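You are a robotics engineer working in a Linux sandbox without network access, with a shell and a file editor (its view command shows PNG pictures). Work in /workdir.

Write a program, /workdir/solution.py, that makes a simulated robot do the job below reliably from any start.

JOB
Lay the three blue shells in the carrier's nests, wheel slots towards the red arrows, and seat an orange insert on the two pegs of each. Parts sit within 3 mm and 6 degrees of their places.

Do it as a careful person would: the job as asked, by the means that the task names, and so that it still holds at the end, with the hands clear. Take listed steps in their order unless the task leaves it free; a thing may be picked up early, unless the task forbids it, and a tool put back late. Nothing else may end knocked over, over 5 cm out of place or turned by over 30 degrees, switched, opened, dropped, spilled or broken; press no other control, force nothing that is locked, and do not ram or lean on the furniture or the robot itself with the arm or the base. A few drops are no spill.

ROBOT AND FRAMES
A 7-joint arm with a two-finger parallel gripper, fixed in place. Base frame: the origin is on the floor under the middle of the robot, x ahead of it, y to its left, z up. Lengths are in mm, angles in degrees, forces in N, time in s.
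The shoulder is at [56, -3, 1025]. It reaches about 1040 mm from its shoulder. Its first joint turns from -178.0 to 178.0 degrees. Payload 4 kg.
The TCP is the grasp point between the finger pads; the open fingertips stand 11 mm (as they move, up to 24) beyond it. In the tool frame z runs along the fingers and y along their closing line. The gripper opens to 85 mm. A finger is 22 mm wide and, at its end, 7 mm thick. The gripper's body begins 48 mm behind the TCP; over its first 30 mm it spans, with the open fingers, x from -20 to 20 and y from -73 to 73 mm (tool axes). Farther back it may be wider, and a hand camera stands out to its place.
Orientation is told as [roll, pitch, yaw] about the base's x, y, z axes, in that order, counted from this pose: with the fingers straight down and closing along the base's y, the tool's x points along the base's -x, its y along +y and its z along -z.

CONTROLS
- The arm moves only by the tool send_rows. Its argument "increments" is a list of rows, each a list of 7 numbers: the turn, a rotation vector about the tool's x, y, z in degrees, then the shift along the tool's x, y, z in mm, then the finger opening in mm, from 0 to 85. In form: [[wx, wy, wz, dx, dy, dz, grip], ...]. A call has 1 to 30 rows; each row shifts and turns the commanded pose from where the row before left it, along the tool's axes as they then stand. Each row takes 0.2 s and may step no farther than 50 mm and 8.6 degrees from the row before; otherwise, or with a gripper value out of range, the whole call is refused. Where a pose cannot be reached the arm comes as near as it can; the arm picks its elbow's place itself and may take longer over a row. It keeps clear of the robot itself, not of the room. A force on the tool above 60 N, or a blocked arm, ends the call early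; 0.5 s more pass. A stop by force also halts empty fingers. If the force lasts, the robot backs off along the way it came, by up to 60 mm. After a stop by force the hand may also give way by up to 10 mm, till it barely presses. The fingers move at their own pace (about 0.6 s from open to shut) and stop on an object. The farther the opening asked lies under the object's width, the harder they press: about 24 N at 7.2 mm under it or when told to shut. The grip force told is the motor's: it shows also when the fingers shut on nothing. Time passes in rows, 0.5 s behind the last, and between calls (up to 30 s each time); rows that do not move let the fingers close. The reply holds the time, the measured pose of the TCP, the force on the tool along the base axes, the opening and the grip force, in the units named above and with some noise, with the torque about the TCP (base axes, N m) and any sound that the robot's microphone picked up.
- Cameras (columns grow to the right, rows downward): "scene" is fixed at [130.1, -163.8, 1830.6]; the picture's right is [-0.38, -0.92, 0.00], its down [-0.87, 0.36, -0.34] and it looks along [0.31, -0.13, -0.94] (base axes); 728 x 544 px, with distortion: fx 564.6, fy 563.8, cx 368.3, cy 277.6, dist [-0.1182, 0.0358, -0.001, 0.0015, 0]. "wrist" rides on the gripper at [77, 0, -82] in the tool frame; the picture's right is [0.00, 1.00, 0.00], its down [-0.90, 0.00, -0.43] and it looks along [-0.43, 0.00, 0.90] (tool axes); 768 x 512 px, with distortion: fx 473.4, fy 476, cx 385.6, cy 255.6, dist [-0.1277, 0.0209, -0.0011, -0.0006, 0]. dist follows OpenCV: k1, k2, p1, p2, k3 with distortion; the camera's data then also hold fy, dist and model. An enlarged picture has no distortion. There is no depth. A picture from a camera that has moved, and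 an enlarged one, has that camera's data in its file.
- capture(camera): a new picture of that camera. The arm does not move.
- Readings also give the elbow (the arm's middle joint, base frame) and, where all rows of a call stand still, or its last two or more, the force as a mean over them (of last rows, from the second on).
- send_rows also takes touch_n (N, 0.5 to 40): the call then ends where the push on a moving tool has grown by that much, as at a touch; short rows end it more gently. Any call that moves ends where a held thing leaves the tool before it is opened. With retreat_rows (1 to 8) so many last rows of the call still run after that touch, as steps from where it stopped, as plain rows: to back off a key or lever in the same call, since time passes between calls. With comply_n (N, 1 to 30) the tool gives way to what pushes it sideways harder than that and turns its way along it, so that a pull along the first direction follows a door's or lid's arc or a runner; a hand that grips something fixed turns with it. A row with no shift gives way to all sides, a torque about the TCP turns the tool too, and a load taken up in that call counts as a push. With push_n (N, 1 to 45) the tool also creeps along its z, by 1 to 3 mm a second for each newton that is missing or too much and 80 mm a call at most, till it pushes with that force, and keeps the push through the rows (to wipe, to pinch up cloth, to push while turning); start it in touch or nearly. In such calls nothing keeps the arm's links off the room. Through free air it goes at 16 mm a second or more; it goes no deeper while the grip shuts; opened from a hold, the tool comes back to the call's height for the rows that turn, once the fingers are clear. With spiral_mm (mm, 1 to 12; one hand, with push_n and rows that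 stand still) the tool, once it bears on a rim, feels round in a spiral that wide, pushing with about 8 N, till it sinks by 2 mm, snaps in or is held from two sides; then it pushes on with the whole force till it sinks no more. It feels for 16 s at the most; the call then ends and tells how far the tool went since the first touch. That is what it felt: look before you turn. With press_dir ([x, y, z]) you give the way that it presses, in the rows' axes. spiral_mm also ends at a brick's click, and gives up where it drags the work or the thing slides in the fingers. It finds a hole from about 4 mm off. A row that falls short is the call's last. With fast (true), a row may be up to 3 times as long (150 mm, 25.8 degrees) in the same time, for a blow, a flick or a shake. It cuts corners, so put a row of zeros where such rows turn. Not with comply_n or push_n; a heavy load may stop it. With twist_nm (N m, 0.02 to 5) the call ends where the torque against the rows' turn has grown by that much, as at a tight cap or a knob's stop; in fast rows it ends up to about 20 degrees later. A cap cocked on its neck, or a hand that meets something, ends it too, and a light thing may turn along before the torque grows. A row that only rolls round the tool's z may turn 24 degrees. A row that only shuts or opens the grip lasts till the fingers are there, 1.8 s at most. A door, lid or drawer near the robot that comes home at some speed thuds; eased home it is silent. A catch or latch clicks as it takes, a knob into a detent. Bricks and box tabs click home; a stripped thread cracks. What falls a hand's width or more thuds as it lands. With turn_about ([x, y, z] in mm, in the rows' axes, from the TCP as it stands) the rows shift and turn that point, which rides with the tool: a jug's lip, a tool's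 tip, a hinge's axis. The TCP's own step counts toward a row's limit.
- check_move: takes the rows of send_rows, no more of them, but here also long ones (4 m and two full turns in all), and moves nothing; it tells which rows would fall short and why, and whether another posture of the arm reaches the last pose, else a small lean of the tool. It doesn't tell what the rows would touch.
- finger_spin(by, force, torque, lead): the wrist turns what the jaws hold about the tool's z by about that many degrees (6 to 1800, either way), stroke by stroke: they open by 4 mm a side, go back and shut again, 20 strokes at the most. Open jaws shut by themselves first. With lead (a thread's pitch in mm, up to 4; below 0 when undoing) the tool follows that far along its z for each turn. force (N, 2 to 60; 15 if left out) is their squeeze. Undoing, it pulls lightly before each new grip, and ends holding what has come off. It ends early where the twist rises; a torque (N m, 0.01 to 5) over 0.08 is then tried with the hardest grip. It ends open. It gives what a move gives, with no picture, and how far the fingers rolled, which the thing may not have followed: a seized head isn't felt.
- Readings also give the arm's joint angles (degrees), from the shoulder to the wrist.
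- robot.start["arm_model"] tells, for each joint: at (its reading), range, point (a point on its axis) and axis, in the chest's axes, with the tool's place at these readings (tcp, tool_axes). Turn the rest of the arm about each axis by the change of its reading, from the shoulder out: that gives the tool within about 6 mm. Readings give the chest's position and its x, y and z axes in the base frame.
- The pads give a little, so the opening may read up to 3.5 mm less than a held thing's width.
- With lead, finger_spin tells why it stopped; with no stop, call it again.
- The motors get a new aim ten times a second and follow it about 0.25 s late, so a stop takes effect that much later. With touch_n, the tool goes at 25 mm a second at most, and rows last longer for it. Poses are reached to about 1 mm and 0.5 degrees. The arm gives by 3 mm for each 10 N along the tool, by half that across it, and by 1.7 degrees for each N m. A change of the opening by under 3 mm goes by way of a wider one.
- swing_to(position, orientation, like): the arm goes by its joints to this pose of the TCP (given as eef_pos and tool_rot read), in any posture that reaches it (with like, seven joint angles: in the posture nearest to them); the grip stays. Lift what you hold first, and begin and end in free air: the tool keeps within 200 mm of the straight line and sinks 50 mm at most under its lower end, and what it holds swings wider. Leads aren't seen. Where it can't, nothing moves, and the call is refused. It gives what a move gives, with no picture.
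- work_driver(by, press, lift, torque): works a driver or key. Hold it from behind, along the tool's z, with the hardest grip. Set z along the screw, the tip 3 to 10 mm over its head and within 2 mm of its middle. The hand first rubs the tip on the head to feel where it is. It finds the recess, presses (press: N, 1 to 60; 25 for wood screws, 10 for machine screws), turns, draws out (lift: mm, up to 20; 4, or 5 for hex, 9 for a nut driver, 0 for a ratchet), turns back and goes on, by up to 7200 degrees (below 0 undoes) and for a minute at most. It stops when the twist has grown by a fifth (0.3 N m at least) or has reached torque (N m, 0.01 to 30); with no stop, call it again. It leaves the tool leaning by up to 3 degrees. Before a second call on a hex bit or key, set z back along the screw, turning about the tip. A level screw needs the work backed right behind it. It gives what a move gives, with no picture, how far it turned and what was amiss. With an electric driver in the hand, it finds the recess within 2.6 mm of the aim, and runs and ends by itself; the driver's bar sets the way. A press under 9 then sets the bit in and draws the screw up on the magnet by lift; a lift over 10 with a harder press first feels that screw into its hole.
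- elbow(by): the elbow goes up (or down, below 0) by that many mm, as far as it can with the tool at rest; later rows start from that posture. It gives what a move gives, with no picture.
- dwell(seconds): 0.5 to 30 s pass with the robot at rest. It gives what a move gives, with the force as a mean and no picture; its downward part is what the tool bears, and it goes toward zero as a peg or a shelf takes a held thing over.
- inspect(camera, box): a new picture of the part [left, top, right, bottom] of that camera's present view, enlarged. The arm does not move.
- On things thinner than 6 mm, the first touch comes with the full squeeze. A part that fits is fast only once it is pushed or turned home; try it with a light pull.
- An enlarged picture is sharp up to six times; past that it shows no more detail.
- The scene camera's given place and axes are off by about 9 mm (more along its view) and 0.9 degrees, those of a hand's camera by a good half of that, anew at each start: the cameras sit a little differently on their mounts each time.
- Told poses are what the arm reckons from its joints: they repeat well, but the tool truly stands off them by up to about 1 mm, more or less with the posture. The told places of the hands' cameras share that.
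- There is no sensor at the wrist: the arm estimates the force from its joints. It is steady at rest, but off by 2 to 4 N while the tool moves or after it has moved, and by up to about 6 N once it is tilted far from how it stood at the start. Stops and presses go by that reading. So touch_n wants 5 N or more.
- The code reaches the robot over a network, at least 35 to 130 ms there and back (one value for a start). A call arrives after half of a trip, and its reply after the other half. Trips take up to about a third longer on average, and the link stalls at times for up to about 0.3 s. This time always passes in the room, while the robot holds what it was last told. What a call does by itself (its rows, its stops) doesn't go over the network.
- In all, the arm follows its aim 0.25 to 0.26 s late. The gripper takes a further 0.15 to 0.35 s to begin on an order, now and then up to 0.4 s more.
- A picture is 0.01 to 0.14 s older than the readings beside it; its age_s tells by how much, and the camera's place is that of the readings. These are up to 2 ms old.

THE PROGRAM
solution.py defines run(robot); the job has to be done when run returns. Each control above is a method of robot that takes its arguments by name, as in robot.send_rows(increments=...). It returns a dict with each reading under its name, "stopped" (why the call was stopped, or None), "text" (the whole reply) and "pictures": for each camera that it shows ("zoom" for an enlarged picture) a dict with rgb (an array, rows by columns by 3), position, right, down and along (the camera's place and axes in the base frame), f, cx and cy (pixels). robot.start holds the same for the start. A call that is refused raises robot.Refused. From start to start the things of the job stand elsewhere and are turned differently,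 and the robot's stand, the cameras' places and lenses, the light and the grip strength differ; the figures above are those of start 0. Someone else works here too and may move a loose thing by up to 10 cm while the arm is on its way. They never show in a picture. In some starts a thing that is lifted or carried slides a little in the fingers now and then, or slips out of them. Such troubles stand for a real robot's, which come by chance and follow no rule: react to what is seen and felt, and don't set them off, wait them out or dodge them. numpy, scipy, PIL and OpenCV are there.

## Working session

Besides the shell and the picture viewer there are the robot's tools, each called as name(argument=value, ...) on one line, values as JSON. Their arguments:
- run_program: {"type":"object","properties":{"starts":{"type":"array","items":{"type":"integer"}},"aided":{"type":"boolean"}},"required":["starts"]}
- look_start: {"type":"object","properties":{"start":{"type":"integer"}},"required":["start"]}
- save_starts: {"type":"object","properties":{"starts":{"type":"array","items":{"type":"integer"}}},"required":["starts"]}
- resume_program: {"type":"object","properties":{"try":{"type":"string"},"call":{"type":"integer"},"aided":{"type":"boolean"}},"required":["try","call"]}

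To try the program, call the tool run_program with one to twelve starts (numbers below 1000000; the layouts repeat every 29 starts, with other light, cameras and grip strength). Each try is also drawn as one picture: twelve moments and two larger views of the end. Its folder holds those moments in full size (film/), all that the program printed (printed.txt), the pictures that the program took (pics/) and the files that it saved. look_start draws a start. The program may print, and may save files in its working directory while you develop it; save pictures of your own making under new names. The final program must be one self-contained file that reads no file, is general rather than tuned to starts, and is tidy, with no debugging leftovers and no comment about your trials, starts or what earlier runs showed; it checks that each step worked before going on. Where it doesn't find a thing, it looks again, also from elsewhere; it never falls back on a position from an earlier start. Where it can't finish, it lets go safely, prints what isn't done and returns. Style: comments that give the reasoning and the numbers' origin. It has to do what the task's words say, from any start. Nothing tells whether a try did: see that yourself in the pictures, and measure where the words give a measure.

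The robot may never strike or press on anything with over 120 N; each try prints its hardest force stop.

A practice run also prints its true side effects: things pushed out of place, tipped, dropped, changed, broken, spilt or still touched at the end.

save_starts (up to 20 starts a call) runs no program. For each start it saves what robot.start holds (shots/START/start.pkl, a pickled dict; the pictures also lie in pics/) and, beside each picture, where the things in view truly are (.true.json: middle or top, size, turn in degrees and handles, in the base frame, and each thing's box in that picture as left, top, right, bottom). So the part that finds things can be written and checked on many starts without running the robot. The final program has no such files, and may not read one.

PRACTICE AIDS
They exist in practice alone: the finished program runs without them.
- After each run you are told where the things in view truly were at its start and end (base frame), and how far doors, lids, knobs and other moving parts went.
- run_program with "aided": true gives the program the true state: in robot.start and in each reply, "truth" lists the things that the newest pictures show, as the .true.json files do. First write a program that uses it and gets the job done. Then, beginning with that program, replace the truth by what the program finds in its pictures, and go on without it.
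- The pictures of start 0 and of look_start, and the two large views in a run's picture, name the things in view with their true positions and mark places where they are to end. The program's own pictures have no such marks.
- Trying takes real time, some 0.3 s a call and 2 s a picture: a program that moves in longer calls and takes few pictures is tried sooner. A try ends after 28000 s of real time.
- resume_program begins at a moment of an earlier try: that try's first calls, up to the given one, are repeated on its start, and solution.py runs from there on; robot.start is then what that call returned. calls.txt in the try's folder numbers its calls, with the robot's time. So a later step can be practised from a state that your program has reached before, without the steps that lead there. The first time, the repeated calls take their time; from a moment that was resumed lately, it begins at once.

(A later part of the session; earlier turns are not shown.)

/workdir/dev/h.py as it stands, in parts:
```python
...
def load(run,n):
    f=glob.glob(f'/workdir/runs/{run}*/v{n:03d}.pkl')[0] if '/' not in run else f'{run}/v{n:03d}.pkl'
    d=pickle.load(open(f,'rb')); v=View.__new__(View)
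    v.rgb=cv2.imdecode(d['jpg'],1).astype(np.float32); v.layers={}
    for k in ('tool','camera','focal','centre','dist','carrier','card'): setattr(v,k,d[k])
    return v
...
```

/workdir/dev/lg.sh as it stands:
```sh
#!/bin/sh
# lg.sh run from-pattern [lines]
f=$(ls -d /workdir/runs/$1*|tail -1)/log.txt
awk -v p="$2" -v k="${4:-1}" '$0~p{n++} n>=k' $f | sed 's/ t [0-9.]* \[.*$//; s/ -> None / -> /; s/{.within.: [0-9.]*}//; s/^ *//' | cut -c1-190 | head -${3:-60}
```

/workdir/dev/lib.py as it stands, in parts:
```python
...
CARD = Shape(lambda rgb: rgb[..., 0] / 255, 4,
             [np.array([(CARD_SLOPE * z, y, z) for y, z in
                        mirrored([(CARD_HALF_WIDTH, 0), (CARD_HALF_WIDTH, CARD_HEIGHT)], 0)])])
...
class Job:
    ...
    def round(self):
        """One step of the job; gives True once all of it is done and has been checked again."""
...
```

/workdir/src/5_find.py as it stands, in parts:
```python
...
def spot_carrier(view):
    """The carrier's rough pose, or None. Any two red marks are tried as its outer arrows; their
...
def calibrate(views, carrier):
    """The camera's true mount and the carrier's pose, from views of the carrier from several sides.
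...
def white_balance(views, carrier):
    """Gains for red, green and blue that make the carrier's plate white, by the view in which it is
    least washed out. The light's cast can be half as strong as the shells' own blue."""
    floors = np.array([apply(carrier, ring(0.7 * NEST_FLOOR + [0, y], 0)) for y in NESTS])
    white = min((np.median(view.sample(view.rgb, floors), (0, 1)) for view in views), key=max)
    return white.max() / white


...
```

View /tmp/a.png

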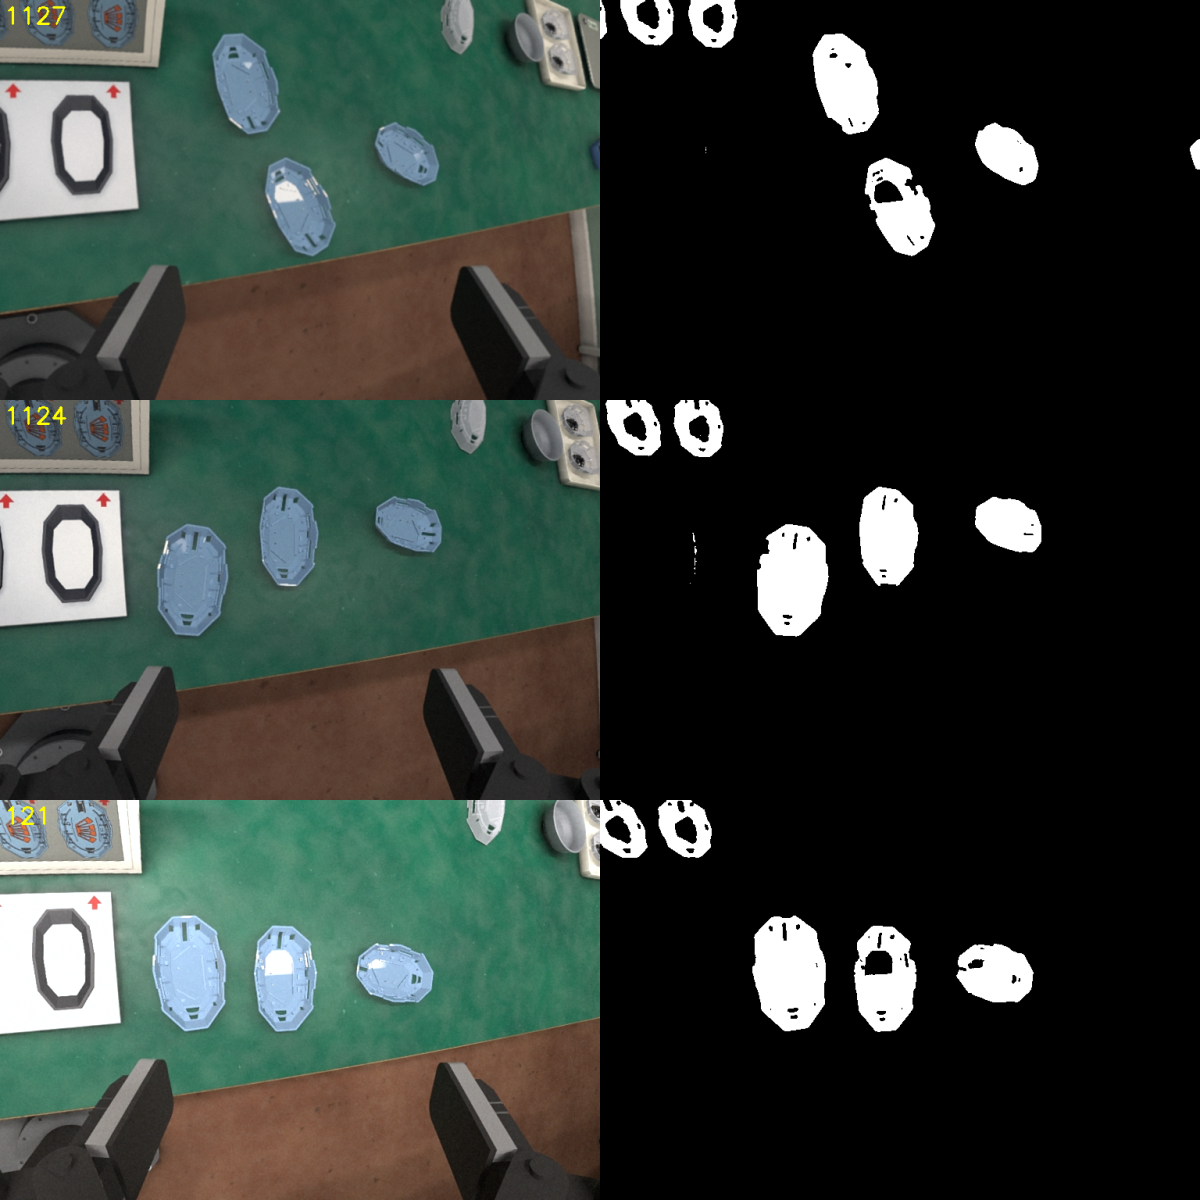

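```bash
cd /workdir; for d in runs/0[123]*; do grep -H '^    cal' $d/log.txt 2>/dev/null | head -1 | sed 's/.*runs.//; s/.log.txt:.*\] \[/ [/'; done | awk '{print $NF, $0}' | sort | head -14; cd dev; cat > t17.py <<'E'
from h import *
for st in ('030_start1127','030_start1124','029_start121','021_start75','029_start86','030_start1126','020_start70','030_start1125'):
    d='/workdir/runs/'+st
    L=open(d+'/log.txt').read()
    k=int(re.search(r'locate \[v(\d+)\] \[CARD\]',L).group(1)); C=load(d,k+5).carrier
    rough=spot_carrier(load(d,k-1))
    for bal in (0,1):
        vs=[load(d,k+i) for i in range(4)]
        if bal:
            g=white_balance(vs,rough)
            for v in vs: v.rgb=np.minimum(v.rgb*g,255).astype(np.float32); v.layers={}
        H=[]
        s0=lib.solve
        def s(a,b,c):
            x,h=s0(a,b,c); H.append((x,h)); return x,h
        lib.solve=s
        m,c=calibrate(vs,rough); lib.solve=s0
        print(st,bal,g if bal else '                ',H[0][0],np.round(H[0][1],2))
E
python3 t17.py
```

```text
0.51] 027_start82 [1.0, 1.0, 1.0, 1.0, 0.51]
0.52] 029_start84 [1.0, 1.0, 1.0, 1.0, 0.52]
0.52] 030_start1128 [1.0, 1.0, 1.0, 1.0, 0.52]
0.53] 019_start73 [0.8, 1.0, 1.0, 1.0, 0.53]
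0.53] 021_start76 [0.94, 1.0, 0.99, 1.0, 0.53]
0.53] 026_start79 [0.97, 1.0, 1.0, 1.0, 0.53]
0.54] 013_start39 [0.95, 1.0, 1.0, 1.0, 0.54]
0.54] 019_start71 [1.0, 0.97, 1.0, 1.0, 0.54]
0.54] 021_start67 [1.0, 1.0, 1.0, 1.0, 0.54]
0.54] 028_start83 [1.0, 1.0, 0.99, 1.0, 0.54]
0.54] 030_start1123 [1.0, 1.0, 0.99, 1.0, 0.54]
0.54] 030_start1126 [0.88, 1.0, 0.99, 1.0, 0.54]
0.55] 013_start38 [1.0, 1.0, 1.0, 1.0, 0.55]
0.55] 013_start43 [0.79, 1.0, 1.0, 1.0, 0.55]
030_start1127 0                  [-4.77  2.28  5.39  0.18 -0.36 -0.23 -2.11  6.27 -8.23  0.12] [1.   1.   1.   0.96 0.56]
030_start1127 1 [1.22 1.1  1.  ] [-4.76  2.28  5.37  0.18 -0.36 -0.23 -2.11  6.27 -8.21  0.12] [1.   1.   1.   0.97 0.59]
030_start1124 0                  [-0.1  -0.36 -4.93  0.09  0.05 -0.38 -1.02 -1.49  4.33  0.37] [0.99 1.   1.   1.   0.55]
030_start1124 1 [1.16 1.09 1.  ] [-0.11 -0.35 -4.92  0.09  0.05 -0.38 -1.02 -1.49  4.32  0.37] [0.99 1.   1.   1.   0.57]
029_start121 0                  [-0.08  1.96  1.14 -0.34 -0.09 -0.56 -6.03  0.89 -1.51  0.4 ] [1.   1.   1.   1.   0.59]
029_start121 1 [1.   1.06 1.13] [-0.07  1.96  1.14 -0.34 -0.09 -0.56 -6.03  0.89 -1.51  0.4 ] [1.   1.   1.   1.   0.59]
021_start75 0                  [-4.4   3.12 10.44 -0.09  0.2  -0.4  -2.62  4.68 -9.96  0.31] [0.99 1.   1.   1.   0.57]
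021_start75 1 [1.   1.02 1.08] [-4.4   3.12 10.44 -0.09  0.2  -0.4  -2.62  4.68 -9.96  0.31] [1.   1.   1.   1.   0.56]
029_start86 0                  [-4.65 -3.82  3.35 -0.37 -0.04 -0.02 -0.17  3.83 -4.82  0.08] [1.   1.   1.   1.   0.57]
029_start86 1 [1.15 1.07 1.  ] [-4.65 -3.82  3.34 -0.37 -0.04 -0.01 -0.17  3.83 -4.81  0.08] [1.   1.   1.   1.   0.58]
030_start1126 0                  [ -0.97   1.67 -11.24   0.53   0.28   0.01   1.86  -1.6   12.16   0.13] [0.88 1.   0.99 1.   0.54]
030_start1126 1 [1.01 1.   1.02] [ -0.98   1.67 -11.24   0.53   0.28   0.01   1.86  -1.6   12.15   0.13] [0.88 1.   0.99 1.   0.55]
020_start70 0                  [ -1.44  -0.08  13.27  -0.1    0.28   0.15  -3.11  -0.86 -11.75  -0.02] [0.84 0.98 1.   1.   0.59]
020_start70 1 [1.08 1.06 1.  ] [ -1.5   -0.06  13.29  -0.1    0.3    0.12  -3.12  -0.84 -11.76   0.01] [0.79 0.96 1.   1.   0.59]
030_start1125 0                  [ 0.79 -1.97  5.1   0.48  0.59  0.4   3.56 -7.85 -7.02 -0.38] [1.   1.   1.   1.   0.55]
030_start1125 1 [1.   1.02 1.01] [ 0.79 -1.97  5.1   0.48  0.59  0.4   3.56 -7.85 -7.02 -0.38] [1.   1.   1.   1.   0.55]
```

run_program(starts=[1127,121,1133,1134,1135,1136,1137,1138,1139,1140])

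```text
start 1127: the program ran to its end; ended at 351 s after 235 calls; force stops 0; side effects: none; picture: runs/031_start1127/film.png
truly, at the start (base frame, mm): blue mouse shell middle [418.0, -468.0, 774.0], turned -158.0 degrees; orange button insert middle [438.0, 110.0, 780.0], turned -88.0 degrees; blue mouse shell middle [578.0, -413.0, 774.0], turned -171.0 degrees; orange button insert middle [515.0, 97.0, 778.0], turned -94.0 degrees; blue mouse shell middle [480.0, -667.0, 774.0], turned 62.0 degrees; orange button insert middle [562.0, 110.0, 780.0], turned -89.0 degrees; leaflet middle [677.0, -100.0, 902.0], turned -90.0 degrees; shell carrier middle [505.0, -125.0, 769.0], turned -90.0 degrees; new scroll wheel middle [506.0, 320.0, 781.0], turned -90.0 degrees; scorched mouse shell middle [680.0, 200.0, 774.0], turned 62.0 degrees
truly, at the end (base frame, mm): blue mouse shell middle [505.0, -124.0, 786.0], turned 0.0 degrees; orange button insert middle [504.0, -24.0, 776.0], turned 0.0 degrees; blue mouse shell middle [505.0, -24.0, 786.0], turned 0.0 degrees; orange button insert middle [505.0, -125.0, 776.0], turned -1.0 degrees; blue mouse shell middle [505.0, -224.0, 786.0], turned 0.0 degrees; orange button insert middle [505.0, -224.0, 776.0], turned 0.0 degrees; leaflet middle [677.0, -100.0, 902.0], turned -90.0 degrees; shell carrier middle [505.0, -125.0, 769.0], turned -90.0 degrees
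Done: three shells lie in the nests, each with an insert seated on its pegs.

start 121: the program ran to its end; ended at 296 s after 204 calls; force stops 0; side effects: none; picture: runs/031_start121/film.png
truly, at the start (base frame, mm): blue mouse shell middle [433.0, -305.0, 774.0], turned 2.0 degrees; orange button insert middle [388.0, 160.0, 780.0], turned -88.0 degrees; blue mouse shell middle [419.0, -417.0, 774.0], turned -3.0 degrees; orange button insert middle [443.0, 148.0, 779.0], turned -102.0 degrees; blue mouse shell middle [415.0, -584.0, 774.0], turned 78.0 degrees; orange button insert middle [512.0, 160.0, 780.0], turned -89.0 degrees; shell carrier middle [455.0, -75.0, 769.0], turned -90.0 degrees
truly, at the end (base frame, mm): blue mouse shell middle [454.0, 26.0, 786.0], turned 0.0 degrees; orange button insert middle [454.0, 26.0, 776.0], turned 0.0 degrees; blue mouse shell middle [455.0, -74.0, 786.0], turned 0.0 degrees; orange button insert middle [455.0, -74.0, 776.0], turned 0.0 degrees; blue mouse shell middle [455.0, -174.0, 786.0], turned 0.0 degrees; orange button insert middle [455.0, -174.0, 776.0], turned 1.0 degrees; leaflet middle [627.0, -50.0, 902.0], turned -90.0 degrees; shell carrier middle [455.0, -75.0, 769.0], turned -90.0 degrees
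Done: three shells lie in the nests, each with an insert seated on its pegs.

start 1133: the program ran to its end; ended at 291 s after 196 calls; force stops 0; side effects: none; picture: runs/031_start1133/film.png
truly, at the start (base frame, mm): blue mouse shell middle [184.0, -465.0, 774.0], turned -54.0 degrees; orange button insert middle [494.0, -126.0, 780.0], turned -133.0 degrees; blue mouse shell middle [111.0, -546.0, 774.0], turned -43.0 degrees; orange button insert middle [537.0, -170.0, 780.0], turned -138.0 degrees; blue mouse shell middle [5.0, -669.0, 774.0], turned 128.0 degrees; orange button insert middle [581.0, -214.0, 780.0], turned -134.0 degrees; leaflet middle [514.0, -443.0, 902.0], turned -135.0 degrees; shell carrier middle [375.0, -339.0, 769.0], turned -135.0 degrees
truly, at the end (base frame, mm): blue mouse shell middle [446.0, -268.0, 786.0], turned -45.0 degrees; orange button insert middle [446.0, -267.0, 776.0], turned -45.0 degrees; blue mouse shell middle [375.0, -339.0, 786.0], turned -45.0 degrees; orange button insert middle [375.0, -339.0, 776.0], turned -44.0 degrees; blue mouse shell middle [304.0, -409.0, 786.0], turned -45.0 degrees; orange button insert middle [305.0, -409.0, 776.0], turned -44.0 degrees; leaflet middle [514.0, -443.0, 902.0], turned -135.0 degrees; shell carrier middle [375.0, -339.0, 769.0], turned -135.0 degrees
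Setback: the shell is not where it was
Done: three shells lie in the nests, each with an insert seated on its pegs.

start 1134: the program ran to its end; ended at 509 s after 335 calls; force stops 0; side effects: none; picture: runs/031_start1134/film.png
truly, at the start (base frame, mm): blue mouse shell middle [464.0, -366.0, 774.0], turned -170.0 degrees; orange button insert middle [438.0, 110.0, 780.0], turned -88.0 degrees; blue mouse shell middle [567.0, -495.0, 774.0], turned -25.0 degrees; orange button insert middle [489.0, 100.0, 779.0], turned -97.0 degrees; blue mouse shell middle [544.0, -665.0, 774.0], turned 138.0 degrees; orange button insert middle [562.0, 110.0, 780.0], turned -89.0 degrees; shell carrier middle [505.0, -125.0, 769.0], turned -90.0 degrees; leaflet middle [677.0, -100.0, 902.0], turned -90.0 degrees
truly, at the end (base frame, mm): blue mouse shell middle [505.0, -24.0, 786.0], turned 0.0 degrees; orange button insert middle [505.0, -24.0, 776.0], turned 0.0 degrees; blue mouse shell middle [504.0, -124.0, 786.0], turned 0.0 degrees; orange button insert middle [504.0, -125.0, 776.0], turned 0.0 degrees; blue mouse shell middle [504.0, -224.0, 786.0], turned 0.0 degrees; orange button insert middle [505.0, -224.0, 776.0], turned 0.0 degrees; leaflet middle [677.0, -100.0, 902.0], turned -90.0 degrees; shell carrier middle [505.0, -125.0, 769.0], turned -90.0 degrees
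Setback: the arm was stopped: stopped in row 13: the held thing left the tool; the commanded pose is now the measured one
Setback: the arm was stopped: stopped in row 10: the held thing left the tool; the commanded pose is now the measured one
Done: three shells lie in the nests, each with an insert seated on its pegs.

start 1135: the program ran to its end; ended at 368 s after 245 calls; force stops 0; side effects: none; picture: runs/031_start1135/film.png
truly, at the start (base frame, mm): blue mouse shell middle [543.0, -599.0, 774.0], turned 106.0 degrees; orange button insert middle [388.0, 160.0, 780.0], turned -88.0 degrees; blue mouse shell middle [477.0, -416.0, 774.0], turned -174.0 degrees; orange button insert middle [432.0, 150.0, 777.0], turned -88.0 degrees; blue mouse shell middle [366.0, -584.0, 774.0], turned 135.0 degrees; orange button insert middle [512.0, 160.0, 780.0], turned -89.0 degrees; leaflet middle [627.0, -50.0, 902.0], turned -90.0 degrees; shell carrier middle [455.0, -75.0, 769.0], turned -90.0 degrees; scorched mouse shell middle [630.0, 250.0, 774.0], turned 62.0 degrees
truly, at the end (base frame, mm): blue mouse shell middle [455.0, -174.0, 786.0], turned 0.0 degrees; orange button insert middle [454.0, 26.0, 776.0], turned 0.0 degrees; blue mouse shell middle [455.0, 26.0, 786.0], turned 0.0 degrees; orange button insert middle [455.0, -74.0, 776.0], turned 0.0 degrees; blue mouse shell middle [455.0, -74.0, 786.0], turned 0.0 degrees; orange button insert middle [455.0, -174.0, 776.0], turned 0.0 degrees; leaflet middle [627.0, -50.0, 902.0], turned -90.0 degrees; shell carrier middle [455.0, -75.0, 769.0], turned -90.0 degrees
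Setback: the shell is not where it was
Done: three shells lie in the nests, each with an insert seated on its pegs.

start 1136: the program ran to its end; ended at 303 s after 206 calls; force stops 0; side effects: none; picture: runs/031_start1136/film.png
truly, at the start (base frame, mm): blue mouse shell middle [433.0, -305.0, 774.0], turned 2.0 degrees; orange button insert middle [388.0, 160.0, 780.0], turned -88.0 degrees; blue mouse shell middle [420.0, -417.0, 774.0], turned -3.0 degrees; orange button insert middle [443.0, 149.0, 779.0], turned -102.0 degrees; blue mouse shell middle [416.0, -584.0, 774.0], turned 78.0 degrees; orange button insert middle [512.0, 160.0, 780.0], turned -89.0 degrees; shell carrier middle [455.0, -75.0, 769.0], turned -90.0 degrees; leaflet middle [627.0, -50.0, 902.0], turned -90.0 degrees
truly, at the end (base frame, mm): blue mouse shell middle [455.0, 26.0, 786.0], turned 0.0 degrees; orange button insert middle [454.0, 26.0, 776.0], turned 0.0 degrees; blue mouse shell middle [455.0, -74.0, 786.0], turned 0.0 degrees; orange button insert middle [455.0, -74.0, 776.0], turned 1.0 degrees; blue mouse shell middle [455.0, -174.0, 786.0], turned 0.0 degrees; orange button insert middle [455.0, -174.0, 776.0], turned 1.0 degrees; leaflet middle [627.0, -50.0, 902.0], turned -90.0 degrees; shell carrier middle [455.0, -75.0, 769.0], turned -90.0 degrees
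Done: three shells lie in the nests, each with an insert seated on its pegs.

start 1137: the program ran to its end; ended at 254 s after 178 calls; force stops 0; side effects: none; picture: runs/031_start1137/film.png
truly, at the start (base frame, mm): blue mouse shell middle [377.0, -293.0, 774.0], turned 68.0 degrees; orange button insert middle [388.0, 210.0, 780.0], turned -88.0 degrees; blue mouse shell middle [509.0, -330.0, 774.0], turned -98.0 degrees; orange button insert middle [450.0, 210.0, 780.0], turned -93.0 degrees; blue mouse shell middle [408.0, -531.0, 774.0], turned 137.0 degrees; orange button insert middle [512.0, 210.0, 780.0], turned -89.0 degrees; leaflet middle [627.0, 0.0, 902.0], turned -90.0 degrees; shell carrier middle [455.0, -25.0, 769.0], turned -90.0 degrees; mouse shell middle [818.0, 39.0, 793.0], turned 107.0 degrees; mouse shell middle [848.0, -8.0, 808.0], turned 105.0 degrees; mouse shell middle [811.0, 44.0, 774.0], turned 91.0 degrees; mouse shell middle [883.0, -32.0, 783.0], turned 80.0 degrees; scorched mouse shell middle [630.0, 300.0, 774.0], turned 62.0 degrees; mouse shell middle [880.0, 113.0, 797.0], turned 24.0 degrees
truly, at the end (base frame, mm): blue mouse shell middle [455.0, 76.0, 786.0], turned 0.0 degrees; orange button insert middle [454.0, 76.0, 776.0], turned -1.0 degrees; blue mouse shell middle [455.0, -24.0, 786.0], turned 0.0 degrees; orange button insert middle [455.0, -23.0, 776.0], turned 0.0 degrees; blue mouse shell middle [455.0, -124.0, 786.0], turned 0.0 degrees; orange button insert middle [455.0, -124.0, 776.0], turned 1.0 degrees; leaflet middle [627.0, 0.0, 902.0], turned -90.0 degrees; shell carrier middle [455.0, -25.0, 769.0], turned -90.0 degrees
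Done: three shells lie in the nests, each with an insert seated on its pegs.

start 1138: the program ran to its end; ended at 278 s after 204 calls; force stops 0; side effects: none; picture: runs/031_start1138/film.png
truly, at the start (base frame, mm): blue mouse shell middle [455.0, -303.0, 774.0], turned 1.0 degrees; orange button insert middle [388.0, 160.0, 780.0], turned -88.0 degrees; blue mouse shell middle [420.0, -402.0, 774.0], turned -2.0 degrees; orange button insert middle [450.0, 154.0, 780.0], turned -98.0 degrees; blue mouse shell middle [483.0, -553.0, 774.0], turned 15.0 degrees; orange button insert middle [512.0, 160.0, 780.0], turned -89.0 degrees; leaflet middle [627.0, -50.0, 902.0], turned -90.0 degrees; shell carrier middle [455.0, -75.0, 769.0], turned -90.0 degrees
truly, at the end (base frame, mm): blue mouse shell middle [455.0, 26.0, 786.0], turned 0.0 degrees; orange button insert middle [455.0, 26.0, 776.0], turned 1.0 degrees; blue mouse shell middle [455.0, -74.0, 786.0], turned 0.0 degrees; orange button insert middle [455.0, -74.0, 776.0], turned 1.0 degrees; blue mouse shell middle [454.0, -175.0, 786.0], turned 0.0 degrees; orange button insert middle [454.0, -175.0, 776.0], turned 0.0 degrees; leaflet middle [627.0, -50.0, 902.0], turned -90.0 degrees; shell carrier middle [455.0, -75.0, 769.0], turned -90.0 degrees
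Setback: the arm was stopped: stopped in row 5: the held thing left the tool; the commanded pose is now the measured one
Done: three shells lie in the nests, each with an insert seated on its pegs.

start 1139: the program ran to its end; ended at 398 s after 283 calls; force stops 0; side effects: none; picture: runs/031_start1139/film.png
truly, at the start (base frame, mm): blue mouse shell middle [513.0, -322.0, 774.0], turned -13.0 degrees; orange button insert middle [488.0, 160.0, 780.0], turned -88.0 degrees; blue mouse shell middle [594.0, -463.0, 774.0], turned 35.0 degrees; orange button insert middle [552.0, 150.0, 780.0], turned -92.0 degrees; blue mouse shell middle [599.0, -637.0, 774.0], turned 72.0 degrees; orange button insert middle [612.0, 160.0, 780.0], turned -89.0 degrees
truly, at the end (base frame, mm): blue mouse shell middle [554.0, 25.0, 786.0], turned 0.0 degrees; orange button insert middle [554.0, 25.0, 776.0], turned 0.0 degrees; blue mouse shell middle [554.0, -74.0, 786.0], turned 0.0 degrees; orange button insert middle [555.0, -74.0, 776.0], turned 0.0 degrees; blue mouse shell middle [555.0, -174.0, 786.0], turned -1.0 degrees; orange button insert middle [555.0, -174.0, 776.0], turned 0.0 degrees; leaflet middle [727.0, -50.0, 902.0], turned -90.0 degrees; shell carrier middle [555.0, -75.0, 769.0], turned -90.0 degrees
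Setback: the shell is not where it was
Done: three shells lie in the nests, each with an insert seated on its pegs.

start 1140: the program ran to its end; ended at 1263 s after 809 calls; force stops 0; side effects: none; picture: runs/031_start1140/film.png
truly, at the start (base frame, mm): blue mouse shell middle [441.0, -340.0, 774.0], turned -7.0 degrees; orange button insert middle [388.0, 110.0, 780.0], turned -88.0 degrees; blue mouse shell middle [486.0, -460.0, 774.0], turned 12.0 degrees; orange button insert middle [446.0, 96.0, 778.0], turned -92.0 degrees; blue mouse shell middle [415.0, -619.0, 774.0], turned 64.0 degrees; orange button insert middle [512.0, 117.0, 780.0], turned -90.0 degrees; leaflet middle [627.0, -100.0, 902.0], turned -90.0 degrees; shell carrier middle [455.0, -125.0, 769.0], turned -90.0 degrees
truly, at the end (base frame, mm): blue mouse shell middle [454.0, -24.0, 786.0], turned 0.0 degrees; orange button insert middle [454.0, -24.0, 776.0], turned 0.0 degrees; blue mouse shell middle [454.0, -124.0, 786.0], turned 1.0 degrees; orange button insert middle [455.0, -124.0, 776.0], turned 0.0 degrees; blue mouse shell middle [455.0, -225.0, 786.0], turned 0.0 degrees; orange button insert middle [348.0, 94.0, 768.0], turned -143.0 degrees; shell carrier middle [455.0, -125.0, 769.0], turned -90.0 degrees; scorched mouse shell middle [630.0, 200.0, 774.0], turned 62.0 degrees; leaflet middle [627.0, -100.0, 902.0], turned -90.0 degrees
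Setback: the arm was stopped: stopped in row 9: the held thing left the tool; the commanded pose is now the measured one
Setback: the arm was stopped: stopped in row 13: the held thing left the tool; the commanded pose is now the measured one
Setback: the fingers did not get down to the part
Setback: the fingers did not get down to the part
Setback: the fingers did not get down to the part
Setback: the fingers did not get down to the part
Setback: the fingers did not get down to the part
Setback: the fingers did not get down to the part
Setback: the fingers did not get down to the part
Setback: the fingers did not get down to the part
Setback: the fingers did not get down to the part
Setback: the fingers did not get down to the part
Setback: the fingers did not get down to the part
Setback: the fingers did not get down to the part
Setback: the fingers did not get down to the part
Setback: the fingers did not get down to the part
Setback: the fingers did not get down to the part
Setback: the fingers did not get down to the part
Setback: the fingers did not get down to the part
Setback: the fingers did not get down to the part
Setback: the fingers did not get down to the part
Setback: the fingers did not get down to the part
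Setback: the fingers did not get down to the part
Setback: the fingers did not get down to the part
Setback: the fingers did not get down to the part
Setback: the fingers did not get down to the part
Setback: the fingers did not get down to the part
Setback: the fingers did not get down to the part
Setback: the fingers did not get down to the part
Setback: the fingers did not get down to the part
Setback: the fingers did not get down to the part
Setback: the fingers did not get down to the part
Setback: the fingers did not get down to the part
Setback: the fingers did not get down to the part
Setback: the fingers did not get down to the part
Setback: the fingers did not get down to the part
Not done: 0 of the shells are not known to lie in a nest, and 1 of the inserts are not known to be seated.
```

```bash
cd /workdir; grep -nE '>> (insert_round|handle_insert|lay_flat|lay_over|turn_over|seat|take)|!!|fit_insert' runs/031_start1140/log.txt | cut -c1-170 | sed -n 1,75p
```

```text
23:>> take  (-8.3 -216.5 19.9 y172.6 t0.1,0.1) 14 [75.60 82.60]
49:>> take  (34.9 -333.9 19.7 y-167.8 t0.1,0.2) 14 [75.60 82.60]
78:>> take  (-42.9 -429.9 25.5 y-159.8 t-23.6,-8.4) 15 [0.80 7]
102:>> take  (-85.5 -375.8 19.7 y-118.4 t-0.0,0.2) 14 [75.60 82.60]
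117:>> insert_round 
120:    fit_insert [v36] [386.0, 109.9, 774.3] 27.88 -> (-64.7 234.0 7.3 y-88.1 t0.2,-0.5)
121:>> handle_insert  (-64.7 234.0 7.3 y-88.1 t0.2,-0.5) v36 v35
125:    fit_insert [v36 v37] [388.4, 109.0, 778.6] 15 -> (-65.1 234.9 6.6 y-88.1 t-0.3,-0.1)
126:>> take  (-65.1 235.0 28.4 y91.9 t-0.3,-0.1) 12 [24.30 29.80]
130:>> seat  (-453.6 128.0 -749.4 y179.3 t-0.2,0.1) 100.00
150:>> insert_round 
152:    fit_insert [v45] [445.2, 97.9, 774.3] 27.65 -> (-6.8 221.4 6.7 y-91.8 t18.0,-0.0)
153:>> handle_insert  (-6.8 221.4 6.7 y-91.8 t18.0,-0.0) v45 v44
157:    fit_insert [v45 v46] [446.4, 96.9, 777.9] 15 -> (-6.7 220.7 5.1 y-92.0 t17.4,-0.5)
158:>> lay_flat  (-6.7 220.7 5.1 y-92.0 t17.4,-0.5) [[13 0 0] 90] (-5.9 329.4 -12.0 y-92.0 t0.0,0.0)
163:>> take  (-7.0 208.3 20.7 y-92.0 t0.0,0.0) 25 [1 57.30]
175:>> insert_round 
179:    fit_insert [v49] [449.5, 202.9, 774.3] 27.65 -> (-6.2 330.8 -10.7 y-92.9 t0.3,-0.5)
180:>> handle_insert  (-6.2 330.8 -10.7 y-92.9 t0.3,-0.5) v49 v48
185:    fit_insert [v49 v50] [446.2, 206.3, 760.5] 15 -> (-6.0 331.4 -11.9 y-92.7 t-0.1,-0.0)
186:>> take  (-6.0 331.4 9.8 y87.3 t-0.1,-0.0) 12 [24.30 29.80]
190:>> seat  (-454.2 129.2 -746.8 y179.6 t-0.0,0.1) 0.00
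194:!! move the arm was stopped: stopped in row 9: the held thing left the tool; the commanded pose is now the measured one
212:>> insert_round 
214:    fit_insert [v58] [347.9, 146.9, 774.3] 27.65 -> None
215:    fit_insert [v59] [511.6, 118.0, 774.3] 27.83 -> (58.7 241.4 7.4 y-90.1 t1.3,0.7)
216:>> handle_insert  (58.7 241.4 7.4 y-90.1 t1.3,0.7) v59 v57
220:    fit_insert [v59 v60] [511.7, 117.3, 778.6] 15 -> (59.2 241.8 6.6 y-90.0 t0.4,-0.4)
221:>> take  (59.1 241.7 28.3 y-90.0 t0.4,-0.4) 12 [24.30 29.80]
225:>> seat  (-453.9 127.7 -749.8 y-0.3 t0.2,0.1) 0.00
229:!! move the arm was stopped: stopped in row 13: the held thing left the tool; the commanded pose is now the measured one
247:>> insert_round 
249:    fit_insert [v68] [352.2, 94.0, 774.3] 27.65 -> (-105.0 218.7 -4.2 y-142.9 t-0.3,-14.0)
250:>> handle_insert  (-105.0 218.7 -4.2 y-142.9 t-0.3,-14.0) v68 v67
255:    fit_insert [v68 v69] [348.2, 93.4, 767.1] 15 -> (-105.4 219.3 -5.2 y-143.6 t-1.0,-15.1)
256:>> lay_flat  (-105.4 219.3 -5.2 y-143.6 t-1.0,-15.1) [[13 0 0] 90] (-60.1 330.4 -12.0 y-143.6 t0.0,0.0)
262:>> take  (-115.2 211.2 11.8 y-143.6 t0.0,0.0) 25 [1 57.30]
265:!! take the fingers did not get down to the part
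268:>> insert_round 
271:    fit_insert [v72] [352.2, 93.9, 774.3] 27.65 -> (-104.8 218.3 -4.3 y-142.9 t-0.3,-14.1)
272:>> handle_insert  (-104.8 218.3 -4.3 y-142.9 t-0.3,-14.1) v72 v71
277:    fit_insert [v72 v73] [348.4, 93.0, 767.0] 15 -> (-105.3 219.5 -5.8 y-143.1 t-0.2,-13.2)
278:>> lay_flat  (-105.3 219.5 -5.8 y-143.1 t-0.2,-13.2) [[0 -6 0] 0] (-63.9 330.0 -12.0 y-143.1 t0.0,0.0)
284:>> take  (-108.8 224.3 7.5 y126.9 t0.0,0.0) 25 [1 57.30]
287:!! take the fingers did not get down to the part
290:>> insert_round 
292:    fit_insert [v76] [346.5, 153.0, 774.3] 27.65 -> (-110.3 279.8 -6.7 y-87.8 t-0.2,-17.0)
293:>> handle_insert  (-110.3 279.8 -6.7 y-87.8 t-0.2,-17.0) v76 v75
298:    fit_insert [v76 v77] [342.4, 154.5, 764.5] 15 -> (-110.3 280.9 -8.0 y-88.0 t0.1,-17.7)
299:>> lay_flat  (-110.3 280.9 -8.0 y-88.0 t0.1,-17.7) [[0 -6 0] 0] (-65.9 331.4 -12.0 y-88.0 t0.0,0.0)
305:>> take  (-116.0 280.7 6.7 y-178.0 t0.0,0.0) 25 [1 57.30]
317:>> insert_round 
320:    fit_insert [v80] [389.9, 201.8, 774.3] 27.65 -> (-67.0 329.8 -10.1 y-88.2 t0.3,-0.7)
321:>> handle_insert  (-67.0 329.8 -10.1 y-88.2 t0.3,-0.7) v80 v79
326:    fit_insert [v80 v81] [385.3, 204.8, 761.2] 15 -> (-66.8 330.8 -11.8 y-88.0 t-0.1,-0.1)
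327:>> take  (-66.9 330.9 9.9 y92.0 t-0.1,-0.1) 12 [24.30 29.80]
331:>> seat  (-453.6 128.1 -746.9 y179.4 t0.2,-0.1) 0.00
351:>> insert_round 
354:    fit_insert [v89] [352.6, 93.8, 774.3] 27.65 -> (-104.5 218.6 -4.3 y-143.5 t-0.3,-14.1)
355:>> handle_insert  (-104.5 218.6 -4.3 y-143.5 t-0.3,-14.1) v89 v88
360:    fit_insert [v89 v90] [348.7, 93.3, 767.0] 15 -> (-105.1 219.2 -5.7 y-143.6 t-0.2,-14.0)
361:>> lay_flat  (-105.1 219.2 -5.7 y-143.6 t-0.2,-14.0) [[4.60 1.20 0] -34] (-71.7 330.4 -12.0 y-143.6 t0.0,0.0)
367:>> take  (-108.4 215.5 8.9 y-87.6 t0.0,0.0) 25 [1 57.30]
370:!! take the fingers did not get down to the part
373:>> insert_round 
375:    fit_insert [v93] [625.7, 232.8, 774.3] 30.85 -> None
376:    fit_insert [v94] [352.0, 93.7, 774.3] 27.65 -> (-104.7 218.1 -4.0 y-143.5 t-0.3,-14.0)
377:>> handle_insert  (-104.7 218.1 -4.0 y-143.5 t-0.3,-14.0) v94 v92
382:    fit_insert [v94 v95] [348.5, 92.9, 767.2] 15 -> (-105.0 219.2 -6.1 y-143.5 t-0.1,-13.9)
383:>> lay_flat  (-105.0 219.2 -6.1 y-143.5 t-0.1,-13.9) [[-4.60 1.20 0] 34] (-59.9 329.8 -12.0 y-143.5 t0.0,0.0)
389:>> take  (-100.6 221.3 11.6 y160.5 t0.0,0.0) 25 [1 57.30]
392:!! take the fingers did not get down to the part
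395:>> insert_round 
397:    fit_insert [v98] [626.0, 232.3, 774.3] 30.94 -> None
398:    fit_insert [v99] [352.7, 93.8, 774.3] 27.65 -> (-104.6 217.7 -4.5 y-143.4 t-0.4,-14.1)
```

```bash
cd /workdir/dev; python3 h.py 031_start1140 67 68 69 70 73 74; cd ..; dev/lg.sh 031_start1140 '>> take' 5 9;  awk '/>> take/{n++} n>=9' runs/031_start1140/log.txt | grep -A3 '>> take' | grep -E 'take|feel' | cut -c1-150 | head -50
```

```text
>> take  (-115.2 211.2 11.8 y-143.6 t0.0,0.0) 25 [1 57.30]
move (-115.2 211.2 36.8 y-143.6 t0.0,0.0) 10  -> (-115.9 210.9 37.2 y-143.6 t-0.4,-0.0) op 36.7 F [-0.6, 0.4, 1.7]
feel (-115.2 211.2 11.8 y-143.6 t0.0,0.0) 2.50  -> 7.96 (-114.0 210.9 19.6 y-143.6 t0.1,0.1) op 36.7 F [-3.7, -2.6, 4.0]
!! take the fingers did not get down to the part
>> recover 
>> take  (-115.2 211.2 11.8 y-143.6 t0.0,0.0) 25 [1 57.30]
      feel (-115.2 211.2 11.8 y-143.6 t0.0,0.0) 2.50  -> 7.96 (-114.0 210.9 19.6 y-143.6 t0.1,0.1) op 36.7 F [-3.7, -2.6, 4.0] t 332.0 [-3, 30, -26, 1
!! take the fingers did not get down to the part
>> take  (-108.8 224.3 7.5 y126.9 t0.0,0.0) 25 [1 57.30]
      feel (-108.8 224.3 7.5 y126.9 t0.0,0.0) 2.50  -> 16.64 (-108.6 224.7 24.1 y127.1 t0.2,-0.2) op 64.9 F [-1.8, -1.2, 2.6] t 361.5 [16, 27, -4, 133
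!! take the fingers did not get down to the part
>> take  (-116.0 280.7 6.7 y-178.0 t0.0,0.0) 25 [1 57.30]
      feel (-116.0 280.7 6.7 y-178.0 t0.0,0.0) 2.50  -> 0.53 (-115.5 280.9 6.6 y-177.9 t0.1,-0.2) op 66.0 F [-1.2, -1.5, 0.6] t 388.5 [16, 32, -17, 13
>> take  (-66.9 330.9 9.9 y92.0 t-0.1,-0.1) 12 [24.30 29.80]
      feel (-66.9 330.9 9.9 y92.0 t-0.1,-0.1) 2.50  -> 1.63 (-66.9 330.5 11.5 y91.9 t-0.3,-0.3) op 37.7 F [-0.6, -2.2, 3.2] t 418.9 [27, 35, -8, 118, 
>> take  (-108.4 215.5 8.9 y-87.6 t0.0,0.0) 25 [1 57.30]
      feel (-108.4 215.5 8.9 y-87.6 t0.0,0.0) 2.50  -> 17.98 (-107.7 214.9 26.8 y-87.9 t-0.2,-0.4) op 54.1 F [-2.5, 0.5, 1.7] t 466.2 [5, 28, -17, 133
!! take the fingers did not get down to the part
>> take  (-100.6 221.3 11.6 y160.5 t0.0,0.0) 25 [1 57.30]
      feel (-100.6 221.3 11.6 y160.5 t0.0,0.0) 2.50  -> 5.18 (-99.9 221.4 16.7 y160.4 t-0.2,-0.0) op 56.1 F [-0.2, -0.2, 2.3] t 494.2 [19, 29, 1, 132,
!! take the fingers did not get down to the part
>> take  (-104.8 219.1 14.1 y-143.5 t0.0,0.0) 25 [1 57.30]
      feel (-104.8 219.1 14.1 y-143.5 t0.0,0.0) 2.50  -> 5.37 (-104.5 219.1 19.4 y-143.4 t0.1,0.1) op 38.1 F [-0.2, 0.2, 2.1] t 518.7 [14, 28, -5, 132
!! take the fingers did not get down to the part
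>> take  (-114.9 211.0 11.2 y-143.5 t0.0,0.0) 25 [1 57.30]
      feel (-114.9 211.0 11.2 y-143.5 t0.0,0.0) 2.50  -> 8.24 (-115.4 211.8 19.4 y-143.4 t0.1,-0.2) op 36.7 F [-1.5, -1.0, 2.3] t 543.7 [13, 27, -5, 1
!! take the fingers did not get down to the part
>> take  (-108.2 224.2 7.2 y126.5 t0.0,0.0) 25 [1 57.30]
      feel (-108.2 224.2 7.2 y126.5 t0.0,0.0) 2.50  -> 17.26 (-107.3 224.6 24.4 y126.7 t0.2,0.1) op 65.3 F [-2.9, -2.1, 0.8] t 570.6 [27, 27, 10, 132,
!! take the fingers did not get down to the part
>> take  (-108.1 215.6 8.7 y-87.6 t0.0,0.0) 25 [1 57.30]
      feel (-108.1 215.6 8.7 y-87.6 t0.0,0.0) 2.50  -> 18.05 (-107.6 215.0 26.7 y-87.4 t0.1,-0.2) op 54.1 F [-2.2, -1.1, 3.1] t 596.2 [10, 27, -9, 133
!! take the fingers did not get down to the part
>> take  (-100.1 221.3 11.7 y160.5 t0.0,0.0) 25 [1 57.30]
      feel (-100.1 221.3 11.7 y160.5 t0.0,0.0) 2.50  -> 4.91 (-99.5 222.2 16.5 y160.4 t0.2,-0.5) op 55.1 F [0.3, -2.1, 1.5] t 624.8 [22, 29, 6, 132, -
!! take the fingers did not get down to the part
>> take  (-104.8 219.2 14.2 y-143.5 t0.0,0.0) 25 [1 57.30]
      feel (-104.8 219.2 14.2 y-143.5 t0.0,0.0) 2.50  -> 5.33 (-104.0 219.7 19.4 y-143.4 t0.2,0.0) op 38.1 F [-1.2, -0.8, 4.2] t 649.6 [17, 28, -1, 13
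!! take the fingers did not get down to the part
>> take  (-114.5 211.0 11.5 y-143.5 t0.0,0.0) 25 [1 57.30]
      feel (-114.5 211.0 11.5 y-143.5 t0.0,0.0) 2.50  -> 8.29 (-115.0 211.1 19.7 y-143.4 t0.1,0.2) op 36.7 F [-2.3, -1.6, 3.5] t 674.9 [15, 27, -2, 13
!! take the fingers did not get down to the part
>> take  (-108.4 224.1 6.9 y126.4 t0.0,0.0) 25 [1 57.30]
      feel (-108.4 224.1 6.9 y126.4 t0.0,0.0) 2.50  -> 17.50 (-108.3 224.4 24.4 y126.6 t0.1,0.1) op 64.9 F [-1.7, -1.3, 2.1] t 701.6 [29, 27, 14, 133,
!! take the fingers did not get down to the part
>> take  (-108.3 215.6 8.8 y-87.5 t0.0,0.0) 25 [1 57.30]
      feel (-108.3 215.6 8.8 y-87.5 t0.0,0.0) 2.50  -> 18.27 (-107.8 215.4 27.0 y-87.7 t-0.1,0.1) op 54.1 F [-0.4, -2.8, 5.8] t 727.2 [12, 27, -7, 132
!! take the fingers did not get down to the part
>> take  (-100.5 221.4 11.7 y160.4 t0.0,0.0) 25 [1 57.30]
      feel (-100.5 221.4 11.7 y160.4 t0.0,0.0) 2.50  -> 5.04 (-100.5 221.0 16.7 y160.4 t0.1,0.1) op 54.7 F [-2.0, -1.8, 2.3] t 755.8 [23, 29, 7, 132, 
!! take the fingers did not get down to the part
>> take  (-104.7 219.1 13.9 y-143.5 t0.0,0.0) 25 [1 57.30]
      feel (-104.7 219.1 13.9 y-143.5 t0.0,0.0) 2.50  -> 5.60 (-104.5 220.0 19.4 y-143.4 t-0.1,-0.1) op 38.1 F [-1.6, 1.5, 2.1] t 780.9 [19, 28, 2, 13
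!! take the fingers did not get down to the part
>> take  (-114.8 211.2 11.3 y-143.6 t0.0,0.0) 25 [1 57.30]
```

View /tmp/a.png

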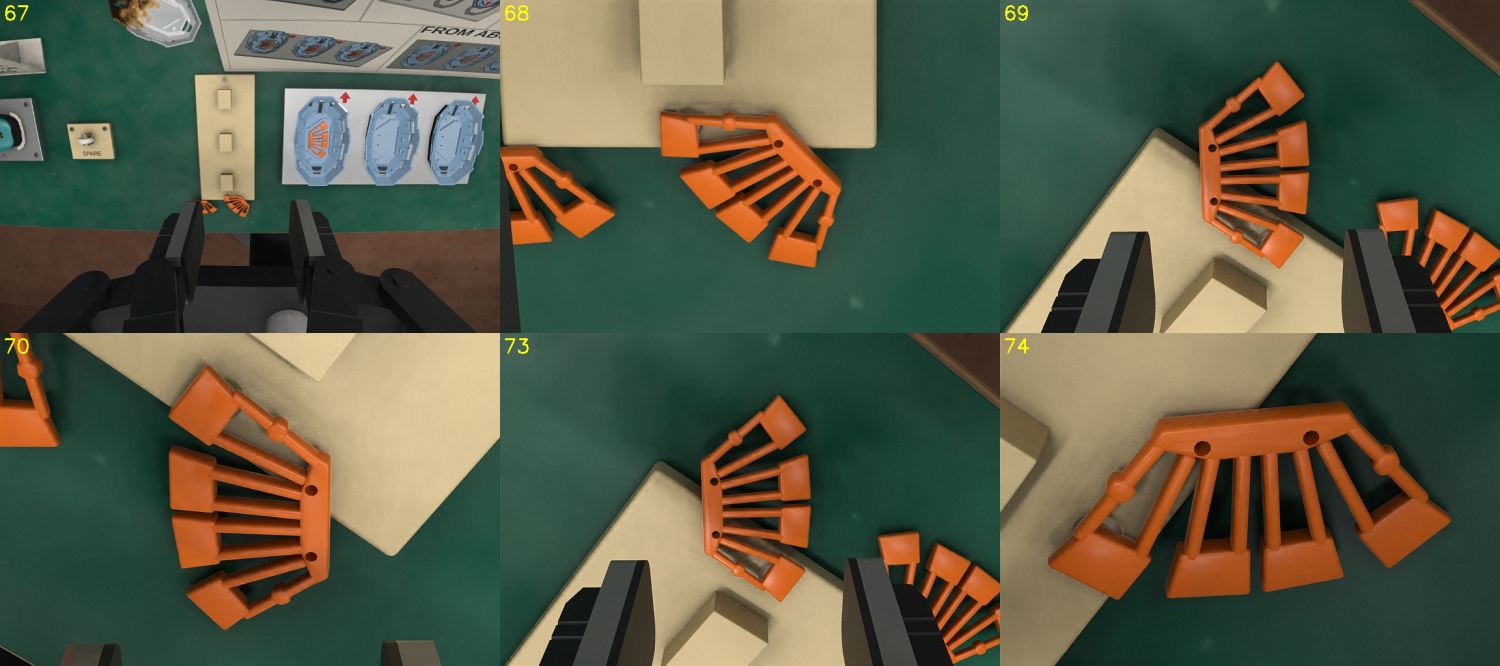

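```bash
cd /workdir; cat dev/x_flip.py dev/x_stand.py; dev/lg.sh 031_start1140 '>> seat' 8 2;  dev/lg.sh 031_start1140 '>> seat' 8 3; grep -h -B3 'left the tool' runs/0[23]*/log.txt | grep -E '>> (bring|seat|put|lay)' | wc -l; for d in runs/02[19]* runs/03*; do grep -c 'left the tool' $d/printed.txt; done | sort | uniq -c
```

```text
_fi=Job.find_insert; _K=[0]
def _fi2(s,*a):
    T=_fi(s,*a); _K[0]+=1
    return T@OVER if _K[0]<=2 else T
Job.find_insert=_fi2

_hi=Job.handle_insert; _K=[0]
def _hi2(s,insert,first,view):
    if insert[2,3]<s.bench+15 or tilt(insert)>8 or _K[0]>=2: return _hi(s,insert,first,view)
    _K[0]+=1; arm=s.arm; _p('RIG stand'); sg=-1 if _K[0]==1 else 1
    s.go_for(insert)
    arm.grip(66); s.travel(raised(levelled(insert)@hand((0,0,22),90*sg),45)); insert=s.find_insert(insert,first)
    on=flat(0,-5.94,2)@nudge([0,0,0,20*sg,0,0])@hand((0,0,fingertips(55)-5),90*sg)
    arm.move(raised(insert@on,25),15); s.take(insert@on,10,(45,58))
    mid=s.carrier@flat(-60+45*(sg>0),-250-45*(sg>0),-PLATE,134 if sg>0 else 314)
    standing=mid@flat(0,0,14.2)@nudge([0,0,0,-90*sg,0,0])@on
    s.travel(s.lifted(mid@hand((0,0,0),90*sg))); arm.move(raised(standing,40),10)
    arm.move(raised(standing,3),5,within=0.5); arm.feel(raised(standing,-0.5),1); s.release(70); arm.move(raised(arm.tool,60),10)
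    _p('RIG done')
Job.handle_insert=_hi2
>> seat  (-454.2 129.2 -746.8 y179.6 t-0.0,0.1) 0.00
>> bring_insert  (-25.2 1.3 61.6 y-179.9 t0.1,0.5)
move (-4.7 331.7 45.8 y87.3 t0.0,0.0) 20  -> (-4.9 331.3 44.8 y87.3 t0.0,0.1) op 27.9 F [-1.9, -1.6, 1.0]
move (-108.0 331.7 45.8 y87.3 t0.0,0.0) 20  -> (-108.1 331.6 45.3 y87.3 t0.0,0.1) op 27.9 F [0.2, -2.2, 1.4]
!! move the arm was stopped: stopped in row 9: the held thing left the tool; the commanded pose is now the measured one
>> recover 
grip 0  -> 0.00 (-108.4 194.1 44.3 y126.0 t0.1,0.2) op 0.0 F [-1.0, -1.6, 2.0]
grip 37.80  -> 38.10 (-108.5 194.1 44.2 y125.9 t0.1,0.2) op 38.1 F [-0.8, -1.4, 2.2]
>> seat  (-453.9 127.7 -749.8 y-0.3 t0.2,0.1) 0.00
>> bring_insert  (25.1 -0.3 58.0 y0.2 t0.6,0.4)
move (58.9 241.6 45.8 y-89.8 t0.5,-0.6) 20  -> (59.0 241.8 45.7 y-89.8 t0.5,-0.6) op 27.9 F [-1.5, -1.7, 1.4]
move (-108.0 241.6 45.8 y-89.8 t0.5,-0.6) 20  -> (-108.4 241.8 46.8 y-89.9 t0.3,-0.3) op 27.9 F [-0.5, -1.3, 1.3]
!! move the arm was stopped: stopped in row 13: the held thing left the tool; the commanded pose is now the measured one
>> recover 
grip 0  -> 0.00 (-108.7 173.4 46.3 y-166.4 t0.6,-0.6) op 0.0 F [0.3, -1.0, 2.3]
grip 37.80  -> 38.10 (-108.8 173.4 46.2 y-166.4 t0.5,-0.3) op 38.1 F [1.0, -0.9, 1.0]
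15
     23 0
      5 1
      4 2
      2 3
      1 5
```

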